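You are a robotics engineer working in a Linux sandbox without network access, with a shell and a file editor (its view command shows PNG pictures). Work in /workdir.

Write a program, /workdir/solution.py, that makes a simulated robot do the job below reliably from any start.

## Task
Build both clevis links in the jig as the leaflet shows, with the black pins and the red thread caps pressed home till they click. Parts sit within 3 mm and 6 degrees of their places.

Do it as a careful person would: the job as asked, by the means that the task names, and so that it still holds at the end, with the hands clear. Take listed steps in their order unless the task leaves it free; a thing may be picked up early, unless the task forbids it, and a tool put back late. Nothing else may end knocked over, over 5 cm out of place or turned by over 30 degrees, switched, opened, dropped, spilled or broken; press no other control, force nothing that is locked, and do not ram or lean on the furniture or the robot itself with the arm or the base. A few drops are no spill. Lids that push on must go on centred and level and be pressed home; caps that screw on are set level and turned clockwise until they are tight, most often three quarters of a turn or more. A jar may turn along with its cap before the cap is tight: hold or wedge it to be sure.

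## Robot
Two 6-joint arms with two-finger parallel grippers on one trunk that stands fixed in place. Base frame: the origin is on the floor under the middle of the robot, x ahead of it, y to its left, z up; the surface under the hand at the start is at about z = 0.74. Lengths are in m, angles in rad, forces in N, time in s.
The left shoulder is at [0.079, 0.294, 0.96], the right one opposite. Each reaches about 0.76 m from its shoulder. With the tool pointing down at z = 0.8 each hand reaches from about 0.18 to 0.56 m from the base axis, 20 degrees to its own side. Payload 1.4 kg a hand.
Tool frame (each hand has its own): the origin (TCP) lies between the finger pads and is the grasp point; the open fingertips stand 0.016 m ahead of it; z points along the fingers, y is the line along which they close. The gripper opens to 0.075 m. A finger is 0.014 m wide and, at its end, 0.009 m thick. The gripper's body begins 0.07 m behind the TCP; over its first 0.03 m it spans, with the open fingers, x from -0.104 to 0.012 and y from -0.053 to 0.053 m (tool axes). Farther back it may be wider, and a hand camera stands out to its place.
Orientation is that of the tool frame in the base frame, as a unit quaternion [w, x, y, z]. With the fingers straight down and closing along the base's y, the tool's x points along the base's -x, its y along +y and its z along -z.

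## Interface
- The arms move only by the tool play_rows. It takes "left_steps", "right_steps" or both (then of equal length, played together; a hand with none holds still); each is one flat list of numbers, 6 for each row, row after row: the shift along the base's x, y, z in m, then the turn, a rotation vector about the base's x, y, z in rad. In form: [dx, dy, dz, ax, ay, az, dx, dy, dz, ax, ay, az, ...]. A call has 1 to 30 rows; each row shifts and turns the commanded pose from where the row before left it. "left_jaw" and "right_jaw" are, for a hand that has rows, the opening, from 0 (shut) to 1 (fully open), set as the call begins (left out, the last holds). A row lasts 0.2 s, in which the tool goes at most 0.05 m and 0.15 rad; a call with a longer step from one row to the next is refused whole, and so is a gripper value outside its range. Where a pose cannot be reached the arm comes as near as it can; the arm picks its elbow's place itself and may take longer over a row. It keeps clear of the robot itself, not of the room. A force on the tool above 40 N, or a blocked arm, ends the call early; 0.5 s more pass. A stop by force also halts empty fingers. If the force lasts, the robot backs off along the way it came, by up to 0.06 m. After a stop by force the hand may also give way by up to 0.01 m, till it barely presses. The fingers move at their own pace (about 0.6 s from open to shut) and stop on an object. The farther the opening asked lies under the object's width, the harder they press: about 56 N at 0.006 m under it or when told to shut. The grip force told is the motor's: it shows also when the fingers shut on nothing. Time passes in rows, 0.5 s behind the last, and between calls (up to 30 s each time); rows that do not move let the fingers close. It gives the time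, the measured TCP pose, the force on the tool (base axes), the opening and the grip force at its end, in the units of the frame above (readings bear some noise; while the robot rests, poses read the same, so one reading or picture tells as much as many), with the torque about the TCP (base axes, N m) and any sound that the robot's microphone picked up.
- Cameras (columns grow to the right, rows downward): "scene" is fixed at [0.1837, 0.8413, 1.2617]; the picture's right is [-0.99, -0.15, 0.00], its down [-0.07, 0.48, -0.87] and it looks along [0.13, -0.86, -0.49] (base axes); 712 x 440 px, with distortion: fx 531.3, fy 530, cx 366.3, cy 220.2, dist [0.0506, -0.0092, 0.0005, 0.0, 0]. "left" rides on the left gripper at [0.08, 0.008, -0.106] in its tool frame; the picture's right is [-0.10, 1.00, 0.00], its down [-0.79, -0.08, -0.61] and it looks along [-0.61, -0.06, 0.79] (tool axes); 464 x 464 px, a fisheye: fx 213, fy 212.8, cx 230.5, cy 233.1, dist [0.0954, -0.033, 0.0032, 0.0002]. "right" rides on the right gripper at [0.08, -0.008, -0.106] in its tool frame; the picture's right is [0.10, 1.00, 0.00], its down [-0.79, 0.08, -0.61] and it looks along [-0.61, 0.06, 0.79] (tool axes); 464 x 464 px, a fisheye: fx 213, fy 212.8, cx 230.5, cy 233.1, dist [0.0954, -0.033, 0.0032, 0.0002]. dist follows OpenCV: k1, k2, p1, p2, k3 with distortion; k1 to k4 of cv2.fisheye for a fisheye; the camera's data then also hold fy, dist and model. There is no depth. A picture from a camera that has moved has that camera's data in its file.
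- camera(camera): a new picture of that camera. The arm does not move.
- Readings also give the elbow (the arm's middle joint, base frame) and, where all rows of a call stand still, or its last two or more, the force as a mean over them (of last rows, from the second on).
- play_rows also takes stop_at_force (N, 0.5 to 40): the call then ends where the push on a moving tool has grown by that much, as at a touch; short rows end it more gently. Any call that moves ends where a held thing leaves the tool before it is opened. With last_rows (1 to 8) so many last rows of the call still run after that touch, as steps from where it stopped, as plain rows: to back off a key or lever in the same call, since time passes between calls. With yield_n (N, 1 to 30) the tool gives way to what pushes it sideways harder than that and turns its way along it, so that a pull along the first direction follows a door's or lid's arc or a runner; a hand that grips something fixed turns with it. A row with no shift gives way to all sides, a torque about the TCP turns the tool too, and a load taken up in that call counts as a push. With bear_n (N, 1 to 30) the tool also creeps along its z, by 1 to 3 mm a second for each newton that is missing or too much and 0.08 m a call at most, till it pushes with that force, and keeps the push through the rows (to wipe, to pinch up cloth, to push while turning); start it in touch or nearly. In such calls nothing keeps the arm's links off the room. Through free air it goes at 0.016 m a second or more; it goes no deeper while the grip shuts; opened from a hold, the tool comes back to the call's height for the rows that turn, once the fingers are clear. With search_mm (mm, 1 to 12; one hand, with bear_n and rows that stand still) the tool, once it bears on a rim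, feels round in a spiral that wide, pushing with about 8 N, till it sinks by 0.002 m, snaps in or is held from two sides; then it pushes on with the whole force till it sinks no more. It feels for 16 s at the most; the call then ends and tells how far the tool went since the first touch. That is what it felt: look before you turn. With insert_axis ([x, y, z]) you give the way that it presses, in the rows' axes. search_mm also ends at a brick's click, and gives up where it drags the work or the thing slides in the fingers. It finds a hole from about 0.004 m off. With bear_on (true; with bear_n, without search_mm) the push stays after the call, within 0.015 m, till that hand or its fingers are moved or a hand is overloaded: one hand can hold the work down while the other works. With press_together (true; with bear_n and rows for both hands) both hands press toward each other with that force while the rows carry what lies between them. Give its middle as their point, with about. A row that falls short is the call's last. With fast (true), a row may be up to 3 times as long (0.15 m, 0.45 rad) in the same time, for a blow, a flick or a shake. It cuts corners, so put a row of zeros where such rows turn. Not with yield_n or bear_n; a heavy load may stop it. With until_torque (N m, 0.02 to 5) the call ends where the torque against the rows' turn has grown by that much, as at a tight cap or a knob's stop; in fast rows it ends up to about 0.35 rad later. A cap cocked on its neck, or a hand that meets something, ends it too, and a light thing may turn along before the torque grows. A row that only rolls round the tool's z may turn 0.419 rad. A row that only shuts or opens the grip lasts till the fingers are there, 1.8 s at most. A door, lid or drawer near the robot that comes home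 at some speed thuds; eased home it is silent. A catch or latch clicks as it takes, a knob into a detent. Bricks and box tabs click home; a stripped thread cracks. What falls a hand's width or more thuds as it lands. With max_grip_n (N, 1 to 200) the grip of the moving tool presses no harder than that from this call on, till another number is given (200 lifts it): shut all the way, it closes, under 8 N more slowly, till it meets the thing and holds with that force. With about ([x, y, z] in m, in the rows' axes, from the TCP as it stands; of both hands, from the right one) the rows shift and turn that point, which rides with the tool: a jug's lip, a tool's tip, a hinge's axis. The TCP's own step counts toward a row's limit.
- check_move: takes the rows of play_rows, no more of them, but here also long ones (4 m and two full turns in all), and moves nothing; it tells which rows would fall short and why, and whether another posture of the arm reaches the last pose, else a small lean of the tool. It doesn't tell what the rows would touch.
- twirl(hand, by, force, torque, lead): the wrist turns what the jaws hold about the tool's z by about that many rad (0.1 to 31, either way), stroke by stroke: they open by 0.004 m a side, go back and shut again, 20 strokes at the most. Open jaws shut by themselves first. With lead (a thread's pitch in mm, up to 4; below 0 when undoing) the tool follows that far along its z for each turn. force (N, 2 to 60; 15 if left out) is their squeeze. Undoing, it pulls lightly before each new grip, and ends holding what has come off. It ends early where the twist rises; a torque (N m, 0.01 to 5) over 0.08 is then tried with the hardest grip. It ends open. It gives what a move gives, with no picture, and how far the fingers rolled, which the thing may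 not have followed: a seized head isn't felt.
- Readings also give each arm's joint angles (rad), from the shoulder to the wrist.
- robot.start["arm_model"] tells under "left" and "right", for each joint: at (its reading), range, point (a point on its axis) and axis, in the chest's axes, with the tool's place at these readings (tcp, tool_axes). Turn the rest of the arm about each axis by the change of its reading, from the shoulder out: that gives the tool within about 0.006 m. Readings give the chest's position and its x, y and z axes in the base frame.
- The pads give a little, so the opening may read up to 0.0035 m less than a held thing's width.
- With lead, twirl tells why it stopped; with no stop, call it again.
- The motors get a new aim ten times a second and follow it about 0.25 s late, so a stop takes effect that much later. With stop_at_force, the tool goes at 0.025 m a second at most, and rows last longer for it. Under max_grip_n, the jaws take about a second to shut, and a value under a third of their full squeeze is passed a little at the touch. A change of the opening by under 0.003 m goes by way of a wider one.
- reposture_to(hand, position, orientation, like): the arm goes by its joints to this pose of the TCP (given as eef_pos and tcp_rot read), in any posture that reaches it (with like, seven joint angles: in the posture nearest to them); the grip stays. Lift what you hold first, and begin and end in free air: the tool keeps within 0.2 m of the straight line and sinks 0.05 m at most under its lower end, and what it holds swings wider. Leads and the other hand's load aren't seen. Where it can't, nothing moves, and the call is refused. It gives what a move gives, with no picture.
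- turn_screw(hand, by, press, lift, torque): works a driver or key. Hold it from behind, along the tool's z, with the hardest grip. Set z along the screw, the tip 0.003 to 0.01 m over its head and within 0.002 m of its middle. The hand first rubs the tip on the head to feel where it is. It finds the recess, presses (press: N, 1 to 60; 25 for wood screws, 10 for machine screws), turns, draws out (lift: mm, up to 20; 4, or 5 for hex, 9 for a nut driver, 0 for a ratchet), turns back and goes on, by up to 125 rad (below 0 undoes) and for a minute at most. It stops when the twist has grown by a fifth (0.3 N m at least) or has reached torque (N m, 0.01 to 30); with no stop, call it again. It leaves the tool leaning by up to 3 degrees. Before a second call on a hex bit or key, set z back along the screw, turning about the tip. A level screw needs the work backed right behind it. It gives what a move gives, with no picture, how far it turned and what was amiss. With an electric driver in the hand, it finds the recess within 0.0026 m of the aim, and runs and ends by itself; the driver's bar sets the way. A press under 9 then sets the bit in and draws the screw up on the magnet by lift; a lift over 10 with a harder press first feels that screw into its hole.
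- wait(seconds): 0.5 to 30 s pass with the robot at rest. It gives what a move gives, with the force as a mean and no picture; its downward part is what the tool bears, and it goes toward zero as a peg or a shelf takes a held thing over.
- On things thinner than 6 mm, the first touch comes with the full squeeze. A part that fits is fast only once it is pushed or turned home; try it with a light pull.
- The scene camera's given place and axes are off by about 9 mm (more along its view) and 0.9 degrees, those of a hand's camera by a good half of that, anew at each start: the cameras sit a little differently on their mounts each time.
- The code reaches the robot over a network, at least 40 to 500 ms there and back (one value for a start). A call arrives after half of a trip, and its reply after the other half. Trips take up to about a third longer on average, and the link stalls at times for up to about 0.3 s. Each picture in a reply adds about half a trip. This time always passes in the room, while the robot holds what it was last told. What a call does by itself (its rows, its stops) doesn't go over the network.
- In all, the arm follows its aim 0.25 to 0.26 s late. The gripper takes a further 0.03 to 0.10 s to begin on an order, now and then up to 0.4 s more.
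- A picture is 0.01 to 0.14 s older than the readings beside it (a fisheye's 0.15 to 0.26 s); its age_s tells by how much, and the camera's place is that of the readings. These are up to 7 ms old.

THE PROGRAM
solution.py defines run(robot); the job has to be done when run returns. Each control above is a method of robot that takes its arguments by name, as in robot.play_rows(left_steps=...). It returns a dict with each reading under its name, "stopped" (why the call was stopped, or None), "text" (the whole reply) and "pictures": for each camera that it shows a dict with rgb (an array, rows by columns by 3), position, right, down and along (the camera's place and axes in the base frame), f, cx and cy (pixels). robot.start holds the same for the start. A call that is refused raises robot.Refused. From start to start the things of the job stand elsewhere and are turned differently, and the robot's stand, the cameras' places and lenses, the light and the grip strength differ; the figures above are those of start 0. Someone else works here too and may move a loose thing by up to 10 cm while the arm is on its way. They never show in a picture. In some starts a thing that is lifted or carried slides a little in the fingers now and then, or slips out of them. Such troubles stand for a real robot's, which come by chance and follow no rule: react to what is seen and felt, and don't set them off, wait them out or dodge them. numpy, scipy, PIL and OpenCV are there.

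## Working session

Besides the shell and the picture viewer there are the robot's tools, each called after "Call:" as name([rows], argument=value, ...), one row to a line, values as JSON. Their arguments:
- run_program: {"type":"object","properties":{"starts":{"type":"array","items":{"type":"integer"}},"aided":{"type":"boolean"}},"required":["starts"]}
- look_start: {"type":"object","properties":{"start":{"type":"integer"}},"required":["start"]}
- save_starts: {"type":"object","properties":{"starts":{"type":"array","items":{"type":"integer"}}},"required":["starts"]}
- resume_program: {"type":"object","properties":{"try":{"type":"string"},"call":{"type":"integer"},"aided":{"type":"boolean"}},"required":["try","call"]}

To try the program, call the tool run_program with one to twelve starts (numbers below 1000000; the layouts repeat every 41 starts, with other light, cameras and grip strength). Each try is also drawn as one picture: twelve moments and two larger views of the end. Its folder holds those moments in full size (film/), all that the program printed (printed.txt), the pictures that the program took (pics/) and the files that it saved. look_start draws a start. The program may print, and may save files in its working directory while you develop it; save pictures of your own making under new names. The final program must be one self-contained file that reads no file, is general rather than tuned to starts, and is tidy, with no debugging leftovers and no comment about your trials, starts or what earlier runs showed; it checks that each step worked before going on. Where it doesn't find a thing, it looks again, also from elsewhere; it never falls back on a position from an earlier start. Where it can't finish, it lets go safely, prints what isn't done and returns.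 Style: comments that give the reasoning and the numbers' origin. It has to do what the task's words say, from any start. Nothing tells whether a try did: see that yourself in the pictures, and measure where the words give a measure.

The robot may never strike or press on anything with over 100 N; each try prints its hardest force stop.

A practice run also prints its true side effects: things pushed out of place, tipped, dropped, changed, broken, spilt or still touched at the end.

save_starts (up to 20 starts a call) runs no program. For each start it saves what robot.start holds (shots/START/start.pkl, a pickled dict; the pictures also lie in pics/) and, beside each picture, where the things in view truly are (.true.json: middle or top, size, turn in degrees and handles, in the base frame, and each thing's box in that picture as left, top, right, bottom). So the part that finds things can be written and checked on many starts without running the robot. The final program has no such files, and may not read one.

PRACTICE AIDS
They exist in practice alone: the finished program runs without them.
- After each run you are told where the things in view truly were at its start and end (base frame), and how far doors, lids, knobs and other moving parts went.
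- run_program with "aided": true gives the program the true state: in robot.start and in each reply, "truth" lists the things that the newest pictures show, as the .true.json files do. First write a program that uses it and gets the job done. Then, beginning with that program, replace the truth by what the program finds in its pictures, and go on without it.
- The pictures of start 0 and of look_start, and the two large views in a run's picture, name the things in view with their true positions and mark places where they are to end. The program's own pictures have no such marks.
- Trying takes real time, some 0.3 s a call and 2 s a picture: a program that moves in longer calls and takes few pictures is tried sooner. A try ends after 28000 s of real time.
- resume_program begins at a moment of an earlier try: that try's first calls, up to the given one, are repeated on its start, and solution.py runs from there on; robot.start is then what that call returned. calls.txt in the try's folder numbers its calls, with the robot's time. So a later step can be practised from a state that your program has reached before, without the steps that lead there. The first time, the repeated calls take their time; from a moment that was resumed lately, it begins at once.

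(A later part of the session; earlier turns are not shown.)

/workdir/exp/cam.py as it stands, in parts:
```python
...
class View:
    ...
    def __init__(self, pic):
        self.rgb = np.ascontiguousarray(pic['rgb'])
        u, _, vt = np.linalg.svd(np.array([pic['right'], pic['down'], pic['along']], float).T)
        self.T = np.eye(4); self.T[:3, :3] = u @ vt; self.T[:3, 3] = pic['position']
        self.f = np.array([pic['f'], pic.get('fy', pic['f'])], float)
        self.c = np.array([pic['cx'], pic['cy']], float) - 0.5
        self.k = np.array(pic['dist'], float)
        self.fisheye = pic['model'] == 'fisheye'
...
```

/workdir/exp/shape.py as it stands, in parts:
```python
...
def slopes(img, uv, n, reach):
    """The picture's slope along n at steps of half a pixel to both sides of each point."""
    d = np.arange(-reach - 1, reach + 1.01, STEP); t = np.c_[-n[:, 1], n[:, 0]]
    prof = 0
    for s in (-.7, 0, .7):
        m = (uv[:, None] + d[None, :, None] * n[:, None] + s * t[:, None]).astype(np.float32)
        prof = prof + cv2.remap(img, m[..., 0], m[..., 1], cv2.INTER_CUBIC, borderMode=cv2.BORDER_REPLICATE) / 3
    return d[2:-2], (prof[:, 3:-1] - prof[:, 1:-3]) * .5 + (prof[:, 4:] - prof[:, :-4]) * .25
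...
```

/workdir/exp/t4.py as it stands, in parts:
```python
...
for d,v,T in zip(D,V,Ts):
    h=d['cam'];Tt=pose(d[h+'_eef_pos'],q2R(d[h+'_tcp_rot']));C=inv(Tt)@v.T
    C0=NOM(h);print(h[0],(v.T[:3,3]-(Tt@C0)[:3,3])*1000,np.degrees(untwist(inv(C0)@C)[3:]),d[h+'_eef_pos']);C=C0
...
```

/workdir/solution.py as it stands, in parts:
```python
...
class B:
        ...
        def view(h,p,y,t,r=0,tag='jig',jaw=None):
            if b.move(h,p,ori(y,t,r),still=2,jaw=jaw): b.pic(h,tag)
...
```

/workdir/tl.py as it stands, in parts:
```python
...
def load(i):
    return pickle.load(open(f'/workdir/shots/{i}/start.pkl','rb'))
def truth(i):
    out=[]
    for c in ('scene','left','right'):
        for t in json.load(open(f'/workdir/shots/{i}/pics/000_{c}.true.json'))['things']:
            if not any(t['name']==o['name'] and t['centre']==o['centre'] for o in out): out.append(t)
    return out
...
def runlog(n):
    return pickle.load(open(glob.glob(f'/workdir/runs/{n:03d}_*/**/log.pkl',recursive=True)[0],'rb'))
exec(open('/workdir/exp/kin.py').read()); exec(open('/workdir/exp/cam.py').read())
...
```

View /workdir/v/a.png

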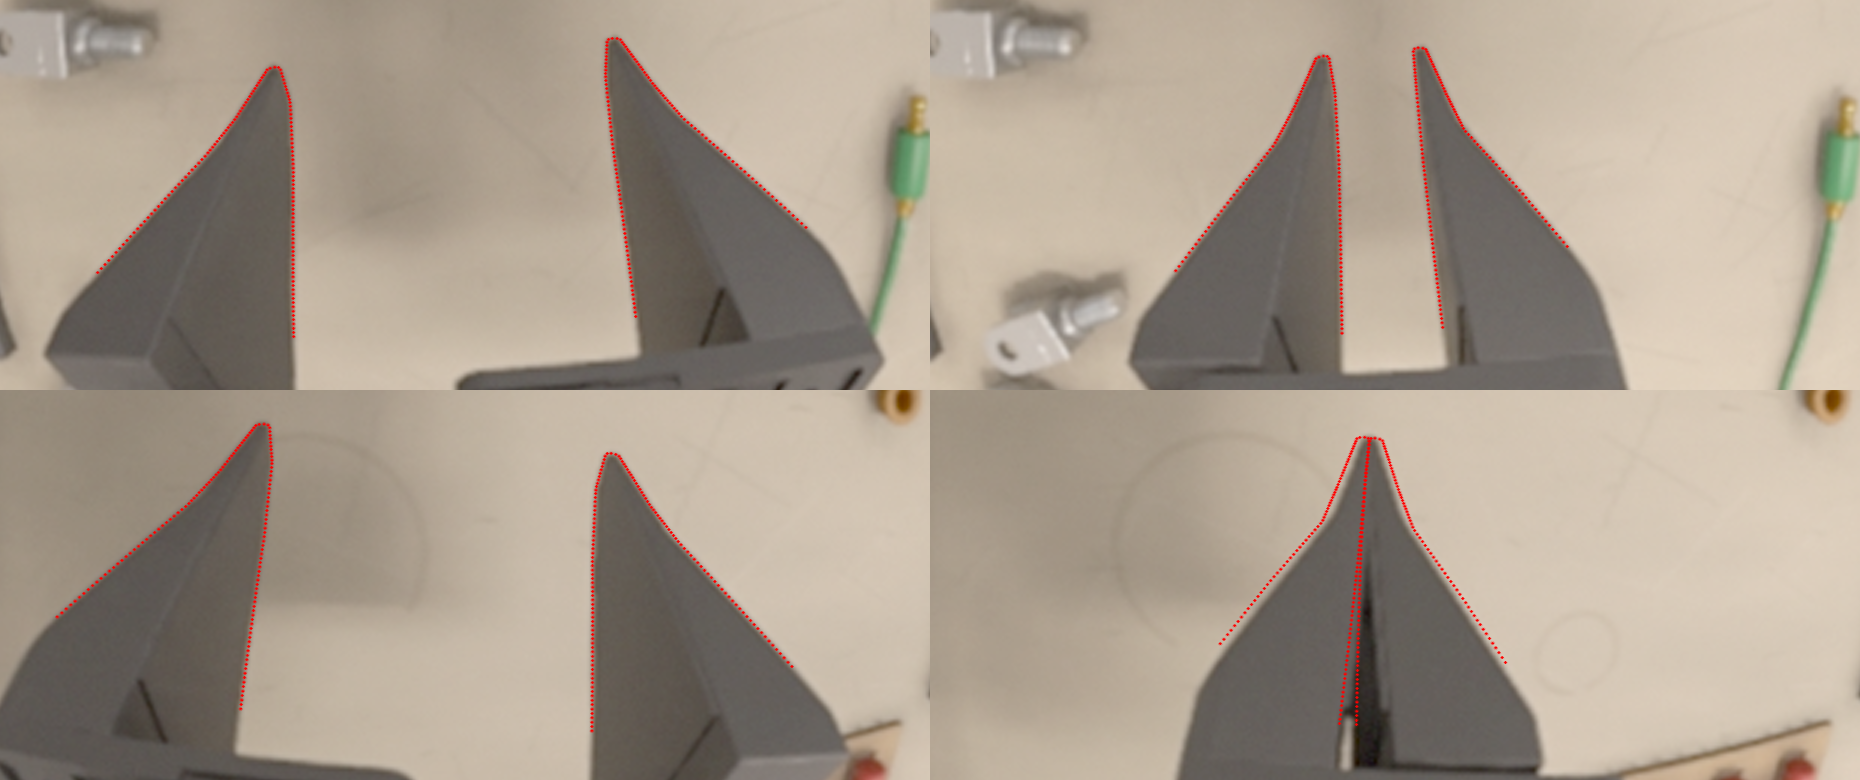

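```bash
cd /workdir
cat > src/10_geometry.py <<'EOF'
import cv2
import numpy as np
from scipy.optimize import least_squares
from scipy.spatial import ConvexHull
from scipy.spatial.transform import Rotation

MM = 0.001
DEG = np.pi / 180
TABLE = 0.74
UP = np.array([0.0, 0.0, 1.0])
HANDS = ("left", "right")


# ---------------------------------------------------------------- geometry

def unit(v):
    v = np.asarray(v, float)
    return v / (np.linalg.norm(v, axis=-1, keepdims=True) + 1e-12)


def rot(axis, angle):
    """Turn about x, y or z (0, 1, 2); angle may be an array."""
    angle = np.asarray(angle, float)
    R = np.zeros(angle.shape + (3, 3))
    i, j = (axis + 1) % 3, (axis + 2) % 3
    R[..., axis, axis] = 1
    R[..., i, i] = R[..., j, j] = np.cos(angle)
    R[..., j, i] = np.sin(angle)
    R[..., i, j] = -np.sin(angle)
    return R


def pose(p=(0, 0, 0), R=np.eye(3)):
    p, R = np.asarray(p, float), np.asarray(R, float)
    T = np.zeros(np.broadcast_shapes(p.shape[:-1], R.shape[:-2]) + (4, 4))
    T[..., :3, :3], T[..., :3, 3], T[..., 3, 3] = R, p, 1
    return T


def inv(T):
    R = np.swapaxes(T[..., :3, :3], -1, -2)
    return pose(-(R @ T[..., :3, 3:])[..., 0], R)


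def act(T, P):
    """The points P carried by the pose T, or by each pose of a stack."""
    moved = np.asarray(P, float) @ np.swapaxes(T[..., :3, :3], -1, -2)
    return moved + (T[:3, 3] if T.ndim == 2 else T[..., None, :3, 3])


def twist(x):
    return pose(x[:3], Rotation.from_rotvec(x[3:6]).as_matrix())


def untwist(T):
    return np.r_[T[:3, 3], Rotation.from_matrix(T[:3, :3]).as_rotvec()]


def step_between(A, B):
    """Shift and turn from pose A to pose B, in the base's axes."""
    return np.r_[B[:3, 3] - A[:3, 3], Rotation.from_matrix(B[:3, :3] @ A[:3, :3].T).as_rotvec()]


def stepped(T, step):
    return pose(T[:3, 3] + step[:3], Rotation.from_rotvec(step[3:]).as_matrix() @ T[:3, :3])


def raised(T, height):
    return pose((0, 0, height)) @ T


def heading(v):
    return np.arctan2(v[..., 1], v[..., 0])


def wrap(angle):
    return (angle + np.pi) % (2 * np.pi) - np.pi


def spread(shift, turn, axes=np.eye(3), about=(0, 0, 0)):
    """Covariance of a pose in its own frame, from deviations in mm and degrees
    along the given axes (columns), the turns being about the given point."""
    B = np.zeros((6, 6))
    B[:3, :3] = axes * np.multiply(shift, MM)
    B[3:, 3:] = axes * np.multiply(turn, DEG)
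    B[:3, 3:] = np.cross(about, B[3:, 3:].T).T
    return B @ B.T


def grid(xs, ys, z):
    X, Y = np.meshgrid(xs, ys, indexing="ij")
    return np.dstack([X, Y, np.full_like(X, z)])


# ---------------------------------------------------------------- the arms' joints
# Lengths, offsets and ranges are those of robot.start["arm_model"]. The two
# arms are mirror images. The model's third joint is fixed and is left out.

MIRROR = {"left": -1.0, "right": 1.0}
LINKS = np.array([0.264, 0.2522, 0.074])
ELBOW_ZERO = 0.2402
WRIST_TO_TCP = np.array([0.044, 0.0, 0.1663])
JOINT_LOW = np.array([-2.583, -1.536, 0.035, -1.536, 0.035, -2.059])
JOINT_HIGH = np.array([3.019, 2.059, 3.054, 1.536, 3.107, 2.059])
DOWN = np.diag([-1.0, 1.0, -1.0])


def shoulder(hand):
    return np.array([0.06, -0.3 * MIRROR[hand], 0.96])


def tool_axes(yaw, tilt=0.0):
    """Fingers down, the camera looking along yaw; tilt swings the tips that way."""
    return rot(2, yaw) @ rot(1, -np.asarray(tilt)) @ DOWN


def link_angles(q):
    return np.stack([q[..., 1], q[..., 1] + q[..., 2] - ELBOW_ZERO, q[..., 1:4].sum(-1)], -1)


def forward(hand, q):
    m, a = MIRROR[hand], link_angles(q)
    out, turn = 0.02 + np.sin(a) @ LINKS, m * q[..., 0]
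    R = (rot(2, turn) @ rot(1, a[..., 2] - np.pi) @ rot(0, m * (np.pi / 2 - q[..., 4]))
         @ DOWN @ rot(2, m * q[..., 5]))
    wrist = np.stack([out * np.cos(turn), out * np.sin(turn), np.cos(a) @ LINKS], -1)
    return pose(shoulder(hand) + wrist + R @ WRIST_TO_TCP, R)


def inverse(hand, T):
    """Joint angles (elbow up) for tool poses, and the least room (rad) that a joint has left."""
    m, R = MIRROR[hand], T[..., :3, :3]
    wrist = T[..., :3, 3] - R @ WRIST_TO_TCP - shoulder(hand)
    turn = heading(wrist)
    M = rot(2, -turn) @ R
    pitch = np.arctan2(M[..., 0, 2], M[..., 2, 2]) % (2 * np.pi)
    roll = np.arcsin(np.clip(M[..., 1, 2], -1, 1))
    spin = np.swapaxes(rot(1, pitch - np.pi) @ rot(0, roll) @ DOWN, -1, -2) @ M
    upper, fore, short = LINKS
    out = np.hypot(wrist[..., 0], wrist[..., 1]) - 0.02 - short * np.sin(pitch)
    up = wrist[..., 2] - short * np.cos(pitch)
    cosine = (out ** 2 + up ** 2 - upper ** 2 - fore ** 2) / (2 * upper * fore)
    bend = np.arccos(np.clip(cosine, -1, 1))
    lift = np.arctan2(out, up) - np.arctan2(fore * np.sin(bend), upper + fore * np.cos(bend))
    q = np.stack([m * turn, lift, bend + ELBOW_ZERO, pitch - lift - bend - ELBOW_ZERO,
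                  np.pi / 2 - m * roll, m * heading(spin[..., 0])], -1)
    room = np.minimum(q - JOINT_LOW, JOINT_HIGH - q).min(-1)
    # A nearly straight elbow cannot steer outward, so that counts as a limit too.
    return q, np.minimum(room, np.where(cosine > 1, 1 - cosine, bend) - 0.2)


EOF
cat > src/20_vision.py <<'EOF'
# ---------------------------------------------------------------- pictures

class View:
    """A picture with its lens and its place T (columns: right, down, along)."""

    def __init__(self, picture):
        self.rgb = np.asarray(picture["rgb"], np.float32)
        u, _, vt = np.linalg.svd(np.array([picture[k] for k in ("right", "down", "along")], float).T)
        self.T = pose(picture["position"], u @ vt)
        self.f = np.array([picture["f"], picture["fy"]], float)
        # The lens data count from the picture's corner, OpenCV from the first pixel's middle.
        self.c = np.array([picture["cx"], picture["cy"]], float) - 0.5
        self.k = np.array(picture["dist"], float)
        self.cache = {}

    def bent(self, angle):
        s, k = angle * angle, self.k
        return 1 + s * (k[0] + s * (k[1] + s * (k[2] + s * k[3])))

    def pixel(self, P):
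        """Pixels of points given in the camera's own frame."""
        r = np.hypot(P[..., 0], P[..., 1]) + 1e-12
        angle = np.minimum(np.arctan2(r, P[..., 2]), 1.6)
        return P[..., :2] * (angle * self.bent(angle) / r)[..., None] * self.f + self.c

    def project(self, P):
        return self.pixel((np.asarray(P, float) - self.T[:3, 3]) @ self.T[:3, :3])

    def ray(self, uv):
        n = (np.asarray(uv, float) - self.c) / self.f
        r = angle = np.hypot(n[..., 0], n[..., 1]) + 1e-12
        for _ in range(8):
            angle = r / self.bent(angle)
        own = np.concatenate([n * (np.sin(angle) / r)[..., None], np.cos(angle)[..., None]], -1)
        return own @ self.T[:3, :3].T

    def on_level(self, uv, z):
        d = self.ray(uv)
        return self.T[:3, 3] + d * ((z - self.T[2, 3]) / np.minimum(d[..., 2], -1e-3))[..., None]

    def inside(self, uv, border=6):
        """The fisheye shows a disc of about 250 px radius, cut by the frame."""
        size = np.array(self.rgb.shape[1::-1])
        return ((np.linalg.norm(uv - self.c, axis=-1) < 250 - border)
                & (uv > border).all(-1) & (uv < size - 1 - border).all(-1))

    def channel(self, weights):
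        """A weighted sum of the colours, and its smoothed slopes."""
        if weights not in self.cache:
            image = self.rgb @ np.array(weights, np.float32)
            soft = cv2.GaussianBlur(image, (0, 0), 0.9)
            self.cache[weights] = image, np.dstack(np.gradient(soft)[::-1])
        return self.cache[weights]


def sample(image, uv, how=cv2.INTER_LINEAR):
    uv = np.asarray(uv, np.float32)
    return cv2.remap(image, uv[..., 0], uv[..., 1], how, borderMode=cv2.BORDER_REPLICATE)


GREY = (0.33, 0.34, 0.33)


# ---------------------------------------------------------------- solid models

def box(xs, ys, zs):
    return np.array([(x, y, z) for x in xs for y in ys for z in zs], float)


def lathe(profile, axis=2, at=(0, 0, 0), n=24):
    """Corner points of a round body; profile lists (radius, place along the axis)."""
    a = (np.arange(n) + 0.5) * 2 * np.pi / n
    grow = 2 / (1 + np.cos(np.pi / n))      # the polygon's mean radius is then the round one
    rings = [np.c_[r * grow * np.cos(a), r * grow * np.sin(a), np.full(n, h)] for r, h in profile]
    return np.roll(np.concatenate(rings), axis - 2, axis=1) + at


class Shape:
    """Convex pieces (given in mm) and points on those of their edges that a camera can see.

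    An edge's tone says how the shape's colour channel changes on crossing it into
    the piece: +1 rises, -1 falls, 0 either way."""

    def __init__(self, channel=GREY):
        self.channel = channel
        self.planes, self.corners, self.marks = [], [], np.zeros((0, 16))

    def piece(self, points, outline=None, top=None, gap=1.5):
        """outline: tone of the piece's silhouette; top: tone of its top face's rim."""
        points = np.asarray(points, float) * MM
        hull = ConvexHull(points)
        self.planes.append(np.unique(hull.equations.round(7), axis=0))
        self.corners.append(points[hull.vertices])
        for face, (corners, neighbours) in enumerate(zip(hull.simplices, hull.neighbors)):
            for k, other in enumerate(neighbours):
                n1, n2 = hull.equations[face, :3], hull.equations[other, :3]
                rim = top is not None and max(n1[2], n2[2]) > 0.99 and n1 @ n2 < 0.85
                if other > face and n1 @ n2 < 0.9999 and (rim or outline is not None):
                    a, b = points[np.delete(corners, k)]
                    if np.cross(n1, n2) @ (b - a) < 0:
                        a, b = b, a
                    tones = top if outline is None else outline, top if rim else np.nan
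                    self.line(a, b, n1, n2, tones, gap, len(self.planes) - 1)
        return self

    def line(self, a, b, n1, n2, tones, gap, owner):
        length = np.linalg.norm(b - a)
        count = max(1, round(length / (gap * MM)))
        rest = np.r_[(b - a) / length, n1, n2, tones, length / count, owner]
        rows = [np.r_[a + (i + 0.5) / count * (b - a), rest] for i in range(count)]
        self.marks = np.vstack([self.marks] + rows)

    def wire(self, points, facing, tone, gap=1.5):
        """An edge that is seen whenever the direction `facing` looks at the camera."""
        points = np.asarray(points, float) * MM
        for a, b in zip(points, points[1:]):
            self.line(a, b, facing, np.zeros(3), (tone, np.nan), gap, -1)
        return self

    def ring(self, at, radius, tone, axis=2, side=1, n=20):
        points = lathe([(radius, 0)], axis, at, n)[::side]
        return self.wire(np.vstack([points, points[:1]]), np.eye(3)[axis] * side, tone)

    def hides(self, eye, P, grow=0.0, owner=None):
        """Which of the points P lie in or behind a piece, seen from eye."""
        hidden = np.zeros(len(P), bool)
        for i, planes in enumerate(self.planes):
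            start = planes[:, :3] @ eye + planes[:, 3] - grow
            rate = (P - eye) @ planes[:, :3].T
            t = -start / np.where(np.abs(rate) < 1e-12, 1e-12, rate)
            hit = np.where(rate < 0, t, 0).max(1) < np.minimum(np.where(rate < 0, 1, t).min(1), 1)
            hidden |= hit if owner is None else hit & (owner != i)
        return hidden

    def edges(self, eye):
        """Points, directions (the piece on their left), tones and lengths of the edges seen from eye."""
        m = self.marks
        front1, front2 = (((eye - m[:, :3]) * m[:, k:k + 3]).sum(1) > 0 for k in (6, 9))
        rim = front1 & front2 & ~np.isnan(m[:, 13])
        way = np.where(np.where(rim, m[:, 8] > m[:, 11], front1), 1, -1)
        tone = np.where(rim, m[:, 13], m[:, 12])
        seen = np.flatnonzero((front1 != front2) | rim)
        near = m[seen, :3] + unit(eye - m[seen, :3]) * 0.3 * MM
        seen = seen[~self.hides(eye, near, 0.0, m[seen, 15])]
        return m[seen, :3], m[seen, 3:6] * way[seen, None], tone[seen], m[seen, 14]


# ---------------------------------------------------------------- fitting a model to a picture

class Outline:
    """The visible edges of a shape at pose T in one picture, and how they move with the pose."""

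    def __init__(self, view, shape, T, screens=()):
        own = inv(view.T) @ T
        P, D, tone, length = shape.edges(inv(own)[:3, 3])
        uv = view.pixel(act(own, P))
        along = (view.pixel(act(own, P + D * 1e-4)) - uv) * 1e4
        length = length * np.linalg.norm(along, axis=1)
        keep = view.inside(uv) & (length > 0.2)
        for screen, at, grow in screens:
            keep[keep] = ~screen.hides((inv(at) @ view.T)[:3, 3], act(inv(at) @ T, P[keep]), grow)
        self.view, self.P, self.uv, self.tone = view, P[keep], uv[keep], tone[keep]
        self.length = np.minimum(length[keep], 4.0)
        self.normal = unit(along[keep])[:, ::-1] * (1, -1)
        self.image, self.slope = view.channel(shape.channel)
        moves = [np.tile(e, (len(self.P), 1)) for e in np.eye(3)] + [np.cross(e, self.P) for e in np.eye(3)]
        self.flow = np.stack([(view.pixel(act(own, self.P + 1e-5 * m)) - self.uv) * 1e5 for m in moves], -1)

    def support(self, shifts):
        """For each trial shift of the pose, the share of the outline that lies on a like edge."""
        pick = slice(None, None, max(1, len(self.P) // 160))
        flow, weight = self.flow[pick], self.length[pick]
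        uv = self.uv[pick] + (shifts @ flow.reshape(-1, 6).T).reshape(len(shifts), -1, 2)
        slope = sample(self.slope, uv)
        size = np.hypot(slope[..., 0], slope[..., 1])
        cosine = (slope * self.normal[pick].astype(np.float32)).sum(-1) / (size + 1e-3)
        cosine = np.where(self.tone[pick] == 0, np.abs(cosine), np.maximum(cosine * self.tone[pick], 0))
        return (cosine ** 4 * size / (size + 4)) @ weight / weight.sum()

    def offsets(self, reach):
        """How far along its normal each point has to go to the nearest strong edge, and that edge's slope."""
        d = np.arange(-reach - 1.5, reach + 1.6, 0.5)
        line = self.uv[:, None] + d[:, None] * self.normal[:, None]
        side = self.normal[:, None, ::-1] * (0.7, -0.7)
        p = sum(sample(self.image, line + s * side, cv2.INTER_CUBIC) for s in (-1, 0, 1)) / 3
        g = (p[:, 3:-1] - p[:, 1:-3]) / 2 + (p[:, 4:] - p[:, :-4]) / 4
        g = np.where(self.tone[:, None] == 0, np.abs(g), g * self.tone[:, None])
        a, mid, b = g[:, :-2], g[:, 1:-1], g[:, 2:]
        height = np.where((mid >= a) & (mid > b), np.maximum(mid, 0), 0)
        where = d[3:-3] + np.clip(0.25 * (a - b) / np.minimum(a + b - 2 * mid, -1e-6), -0.5, 0.5)
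        best = (np.sqrt(height) * np.exp(-0.5 * (where / (0.6 * reach)) ** 2)).argmax(1)
        rows = np.arange(len(best))
        return where[rows, best], height[rows, best]


class Fit:
    """A pose with its covariance; match is the share of the visible outline that was found."""

    def __init__(self, T, cov, match=0.0, length=0.0, support=0.0):
        self.T, self.cov, self.match, self.length, self.support = T, cov, match, length, support


def root(cov):
    values, vectors = np.linalg.eigh(cov)
    return vectors * np.sqrt(np.maximum(values, 0))


def search(view, shape, T, cov, screens=(), trials=1500):
    """The pose within the covariance whose outline lies best on the picture's edges."""
    outline = Outline(view, shape, T, screens)
    if len(outline.P) < 8:
        return T
    B, rng = root(cov), np.random.default_rng(0)
    x = np.vstack([np.zeros(6), rng.normal(size=(trials, 6)) * 1.3])
    # Later rounds scatter round the best trials, by about a pixel along each of the pose's ways.
    _, pixels, ways = np.linalg.svd((outline.flow @ B).reshape(-1, 6) / np.sqrt(len(outline.P)),
                                    full_matrices=False)
    for width in (1.5, 0.8, 0.4, None):
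        score = outline.support(x @ B.T) - 0.004 * (x * x).sum(1)
        best = x[np.argsort(-score)[:12]]
        if width:
            noise = rng.normal(size=(12 * 25, 6)) * np.minimum(width / (pixels + 1e-9), 0.5 * width)
            x = np.vstack([best, np.repeat(best, 25, 0) + noise @ ways])
    return T @ twist(B @ best[0])


def fit(view, shape, T, cov, screens=(), trials=1500, start=None):
    """Refine the expected pose T (with covariance cov) of a shape by the edges in one picture.

    screens lists (shape, pose, margin) of what may stand in the way."""
    at = search(view, shape, T, cov, screens, trials) if start is None else start
    B = root(cov)
    x = np.r_[np.linalg.lstsq(B, untwist(inv(T) @ at), rcond=1e-6)[0], 0.0]
    for reach in (3.0, 2.0, 2.0):
        outline = Outline(view, shape, T @ twist(B @ x[:6]), screens)
        if outline.length.sum() < 15:
            return Fit(T, cov)
        offset, height = outline.offsets(reach)
        # Blur moves all of an outline in or out by some 0.2 px; that is the seventh unknown.
        J = np.c_[np.einsum("ni,nij->nj", outline.normal, outline.flow) @ B, np.full(len(offset), 0.2)]
        offset = offset + J[:, :6] @ x[:6]
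        # Edge points are good to about 0.3 px, and their errors hang together over some 8 px.
        trust = outline.length / 8 / 0.3 ** 2 * height ** 2 / (height ** 2 + 25)
        for _ in range(4):
            weight = trust / (1 + ((offset - J @ x) / (0.25 * reach)) ** 2)
            H = np.eye(7) + J.T @ (J * weight[:, None])
            x = np.linalg.solve(H, J.T @ (weight * offset))
    found = (np.abs(offset - J @ x) < 0.8) & (height > 2.5)
    return Fit(T @ twist(B @ x[:6]), B @ np.linalg.inv(H)[:6, :6] @ B.T,
               outline.length @ found / outline.length.sum(), outline.length.sum(),
               outline.support(np.zeros((1, 6)))[0])


EOF
cat > dev.py <<'EOF'
import json,pickle,glob,sys,os,time
for _f in sorted(glob.glob('/workdir/src/[1-8]*.py')): exec(compile(open(_f).read(),_f,'exec'))
np.set_printoptions(precision=2,suppress=True,linewidth=170)
def load(i): return pickle.load(open(f'/workdir/shots/{i}/start.pkl','rb'))
def truth(i):
    out=[]
    for c in ('scene','left','right'):
        for t in json.load(open(f'/workdir/shots/{i}/pics/000_{c}.true.json'))['things']:
            if not any(t['name']==o['name'] and t['centre']==o['centre'] for o in out): out.append(t)
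    return out
def sheet(ims,cols,out='/workdir/v/a.png',scale=1,labels=None):
    ims=[np.clip(i,0,255).astype(np.uint8) for i in ims]
    ims=[np.dstack([i]*3) if i.ndim==2 else i for i in ims]
    ims=[cv2.resize(i,None,fx=scale,fy=scale,interpolation=cv2.INTER_CUBIC if scale>1 else cv2.INTER_AREA) if scale!=1 else i.copy() for i in ims]
    H=max(i.shape[0] for i in ims);W=max(i.shape[1] for i in ims)
    ims=[cv2.copyMakeBorder(i,0,H-i.shape[0],0,W-i.shape[1],cv2.BORDER_CONSTANT) for i in ims]
    if labels is not None:
        for i,l in zip(ims,labels): cv2.putText(i,str(l),(3,14),0,.45,(0,0,0),3);cv2.putText(i,str(l),(3,14),0,.45,(255,255,0),1)
    while len(ims)%cols: ims.append(np.zeros_like(ims[0]))
    cv2.imwrite(out,np.vstack([np.hstack(ims[i:i+cols]) for i in range(0,len(ims),cols)])[:,:,::-1])
def rundir(n): return glob.glob(f'/workdir/runs/{n:03d}_*')[0]
def runlog(n): return pickle.load(open(rundir(n)+'/log.pkl','rb'))
def gam(im,g=.7): return (255*(np.clip(im,0,255)/255.)**g).astype(np.uint8)
def overlay(v,items,scale=3,crop=None,g=.7):
    if crop is None: crop=(0,0,464,464)
    x,y,w,h=crop
    M=np.array([[scale,0,(.5-x)*scale-.5],[0,scale,(.5-y)*scale-.5]],float)
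    im=cv2.warpAffine(gam(v.rgb,g),M,(int(w*scale),int(h*scale)),flags=cv2.INTER_CUBIC)
    for uv,col in items:
        for p in uv: cv2.circle(im,tuple(np.round((M@np.r_[p,1])*16).astype(int)),12,col,-1,cv2.LINE_AA,4)
    return im
def show(v,shape,T,size=300,screens=(),pad=1.4,col=(255,0,255),extra=()):
    uv=Outline(v,shape,T,screens).uv
    if len(uv)==0: uv=v.project(T[:3,3])[None]
    c=(uv.min(0)+uv.max(0))/2;w=max(np.ptp(uv,axis=0).max()*pad,30)
    return overlay(v,[(uv,col)]+list(extra),size/w,(c[0]-w/2,c[1]-w/2,w,w))
def q2R(q): return Rotation.from_quat([q[1],q[2],q[3],q[0]]).as_matrix()
def toolT(d,h): return pose(d[h+'_eef_pos'],q2R(d[h+'_tcp_rot']))
def fmt(x): return np.r_[x[:3]*1000,np.degrees(x[3:])]
EOF
cat > src/30_models.py <<'EOF'
def camera_mount(hand):
    """The camera's place in the tool frame, as the robot's data give it."""
    m = MIRROR[hand]
    axes = np.array([[0, 1, 0], [-0.7918, 0, -0.6108], [-0.6108, 0, 0.7918]]).T
    return pose((0.08, -0.008 * m, -0.106), rot(2, -5.7 * DEG * m) @ axes)


def finger_outlines(opening):
    """The edges of both fingers that the hand's own camera sees against the table."""
    rim = np.array([(5.7, 21.3, -44), (5.5, 15.7, -30), (6.8, 8.2, -15), (5.4, 6.0, -2), (6, 2.7, 15.5),
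                    (6, 0.6, 16), (5.5, 0, 16), (-4, 0, 16), (-5.4, 0, 15), (-16.5, 0.2, 5),
                    (-29.4, 0.9, -10), (-42.7, 1.9, -25)]) + (0, opening / MM / 2, 0)
    shape = Shape()
    for side in (1, -1):
        shape.wire((rim * (1, side, 1))[::side], (0.6, 0, -0.8), -1)
    return shape


EOF
cat > exp/t6.py <<'EOF'
exec(open('/workdir/dev.py').read())
X=[];ims=[]
t=time.time()
for i in range(46):
    s=load(i)
    for h in HANDS:
        v=View(s['pictures'][h]);v.T=camera_mount(h)
        S=finger_outlines(s[h+'_gripper_width'])
        f=fit(v,S,np.eye(4),spread(3.5,.4,about=v.T[:3,3]),trials=3000)
        x=fmt(step_between(v.T,inv(f.T)@v.T));X.append(np.r_[x,f.match,f.support,np.sqrt(np.diag(f.cov))[:3]*1000])
X=np.array(X);print(time.time()-t);print(X[:12]);print(np.sort(X[:,6])[:20])
for k in (0,1): print(X[k::2].mean(0),X[k::2].std(0))
EOF
python3 exp/t6.py
```

```text
7.955301761627197
[[ -0.84  -3.32   1.2   -0.12   0.16   0.03   0.92   0.78   0.1    0.12   0.45]
 [ -4.34  -2.76   0.67   0.01   0.19  -0.1    0.96   0.8    0.1    0.12   0.43]
 [  2.96  -1.36   1.59   0.04  -0.19  -0.06   0.98   0.86   0.11   0.11   0.42]
 [ -5.83   6.77  -2.37  -0.01   0.43   0.01   0.98   0.83   0.09   0.12   0.44]
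 [ -1.98  -4.3    2.67   0.38  -0.     0.08   0.94   0.78   0.1    0.11   0.41]
 [  1.25   1.53   0.56  -0.22   0.33   0.11   0.97   0.81   0.1    0.12   0.44]
 [  1.26  -1.62  -0.37   0.46   0.35  -0.45   0.99   0.86   0.1    0.11   0.44]
 [ -0.03   0.35   5.53  -0.38   0.26   0.47   0.97   0.81   0.1    0.11   0.4 ]
 [  1.64   1.19  -0.05  -0.21   0.03  -0.22   1.     0.86   0.1    0.11   0.43]
 [ -0.99   2.75   3.    -0.16   0.11  -0.16   0.97   0.83   0.09   0.11   0.41]
 [ -4.94  -2.29  -4.43   0.08   0.32   0.2    0.95   0.77   0.1    0.13   0.47]
 [-10.36   7.02  12.15  -0.25   0.08  -0.28   0.98   0.87   0.08   0.11   0.36]]
[0.92 0.94 0.94 0.94 0.94 0.95 0.95 0.95 0.95 0.95 0.95 0.95 0.95 0.95 0.96 0.96 0.96 0.96 0.96 0.96]
[-0.64 -0.64  0.07  0.15  0.19 -0.16  0.98  0.84  0.1   0.12  0.44] [3.32 2.79 4.56 0.26 0.19 0.26 0.02 0.04 0.01 0.01 0.03]
[-2.26  0.62  2.48 -0.09  0.13  0.11  0.97  0.83  0.1   0.12  0.42] [4.93 3.21 5.17 0.27 0.26 0.26 0.02 0.03 0.01 0.01 0.03]
```

```bash
cd /workdir && ls -la && wc -l src/* && cat dev.py
```

```text
total 60
drwxr-xr-x  9 agent agent 4096 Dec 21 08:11 .
drwxr-xr-x 22 root  root  4096 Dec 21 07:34 ..
-rw-r--r--  1 agent agent 2460 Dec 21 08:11 dev.py
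drwxr-xr-x  2 agent agent 4096 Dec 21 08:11 exp
drwxr-xr-x  2 agent agent 4096 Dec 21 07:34 pics
-rw-r--r--  1 agent agent 1204 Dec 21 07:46 plot.py
drwxr-xr-x  6 agent agent 4096 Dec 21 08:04 runs
drwxr-xr-x 49 agent agent 4096 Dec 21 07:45 shots
-rw-r--r--  1 agent agent 4640 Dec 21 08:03 solution.py
drwxr-xr-x  2 agent agent 4096 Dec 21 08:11 src
drwxr-xr-x  3 agent agent 4096 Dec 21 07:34 start0
-rw-r--r--  1 agent agent 2258 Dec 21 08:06 tl.py
drwxr-xr-x  2 agent agent 4096 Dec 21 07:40 v
  151 src/10_geometry.py
  253 src/20_vision.py
   18 src/30_models.py
  422 total
import json,pickle,glob,sys,os,time
for _f in sorted(glob.glob('/workdir/src/[1-8]*.py')): exec(compile(open(_f).read(),_f,'exec'))
np.set_printoptions(precision=2,suppress=True,linewidth=170)
def load(i): return pickle.load(open(f'/workdir/shots/{i}/start.pkl','rb'))
def truth(i):
    out=[]
    for c in ('scene','left','right'):
        for t in json.load(open(f'/workdir/shots/{i}/pics/000_{c}.true.json'))['things']:
            if not any(t['name']==o['name'] and t['centre']==o['centre'] for o in out): out.append(t)
    return out
def sheet(ims,cols,out='/workdir/v/a.png',scale=1,labels=None):
    ims=[np.clip(i,0,255).astype(np.uint8) for i in ims]
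    ims=[np.dstack([i]*3) if i.ndim==2 else i for i in ims]
    ims=[cv2.resize(i,None,fx=scale,fy=scale,interpolation=cv2.INTER_CUBIC if scale>1 else cv2.INTER_AREA) if scale!=1 else i.copy() for i in ims]
    H=max(i.shape[0] for i in ims);W=max(i.shape[1] for i in ims)
    ims=[cv2.copyMakeBorder(i,0,H-i.shape[0],0,W-i.shape[1],cv2.BORDER_CONSTANT) for i in ims]
    if labels is not None:
        for i,l in zip(ims,labels): cv2.putText(i,str(l),(3,14),0,.45,(0,0,0),3);cv2.putText(i,str(l),(3,14),0,.45,(255,255,0),1)
    while len(ims)%cols: ims.append(np.zeros_like(ims[0]))
    cv2.imwrite(out,np.vstack([np.hstack(ims[i:i+cols]) for i in range(0,len(ims),cols)])[:,:,::-1])
def rundir(n): return glob.glob(f'/workdir/runs/{n:03d}_*')[0]
def runlog(n): return pickle.load(open(rundir(n)+'/log.pkl','rb'))
def gam(im,g=.7): return (255*(np.clip(im,0,255)/255.)**g).astype(np.uint8)
def overlay(v,items,scale=3,crop=None,g=.7):
    if crop is None: crop=(0,0,464,464)
    x,y,w,h=crop
    M=np.array([[scale,0,(.5-x)*scale-.5],[0,scale,(.5-y)*scale-.5]],float)
    im=cv2.warpAffine(gam(v.rgb,g),M,(int(w*scale),int(h*scale)),flags=cv2.INTER_CUBIC)
    for uv,col in items:
        for p in uv: cv2.circle(im,tuple(np.round((M@np.r_[p,1])*16).astype(int)),12,col,-1,cv2.LINE_AA,4)
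    return im
def show(v,shape,T,size=300,screens=(),pad=1.4,col=(255,0,255),extra=()):
    uv=Outline(v,shape,T,screens).uv
    if len(uv)==0: uv=v.project(T[:3,3])[None]
    c=(uv.min(0)+uv.max(0))/2;w=max(np.ptp(uv,axis=0).max()*pad,30)
    return overlay(v,[(uv,col)]+list(extra),size/w,(c[0]-w/2,c[1]-w/2,w,w))
def q2R(q): return Rotation.from_quat([q[1],q[2],q[3],q[0]]).as_matrix()
def toolT(d,h): return pose(d[h+'_eef_pos'],q2R(d[h+'_tcp_rot']))
def fmt(x): return np.r_[x[:3]*1000,np.degrees(x[3:])]
```

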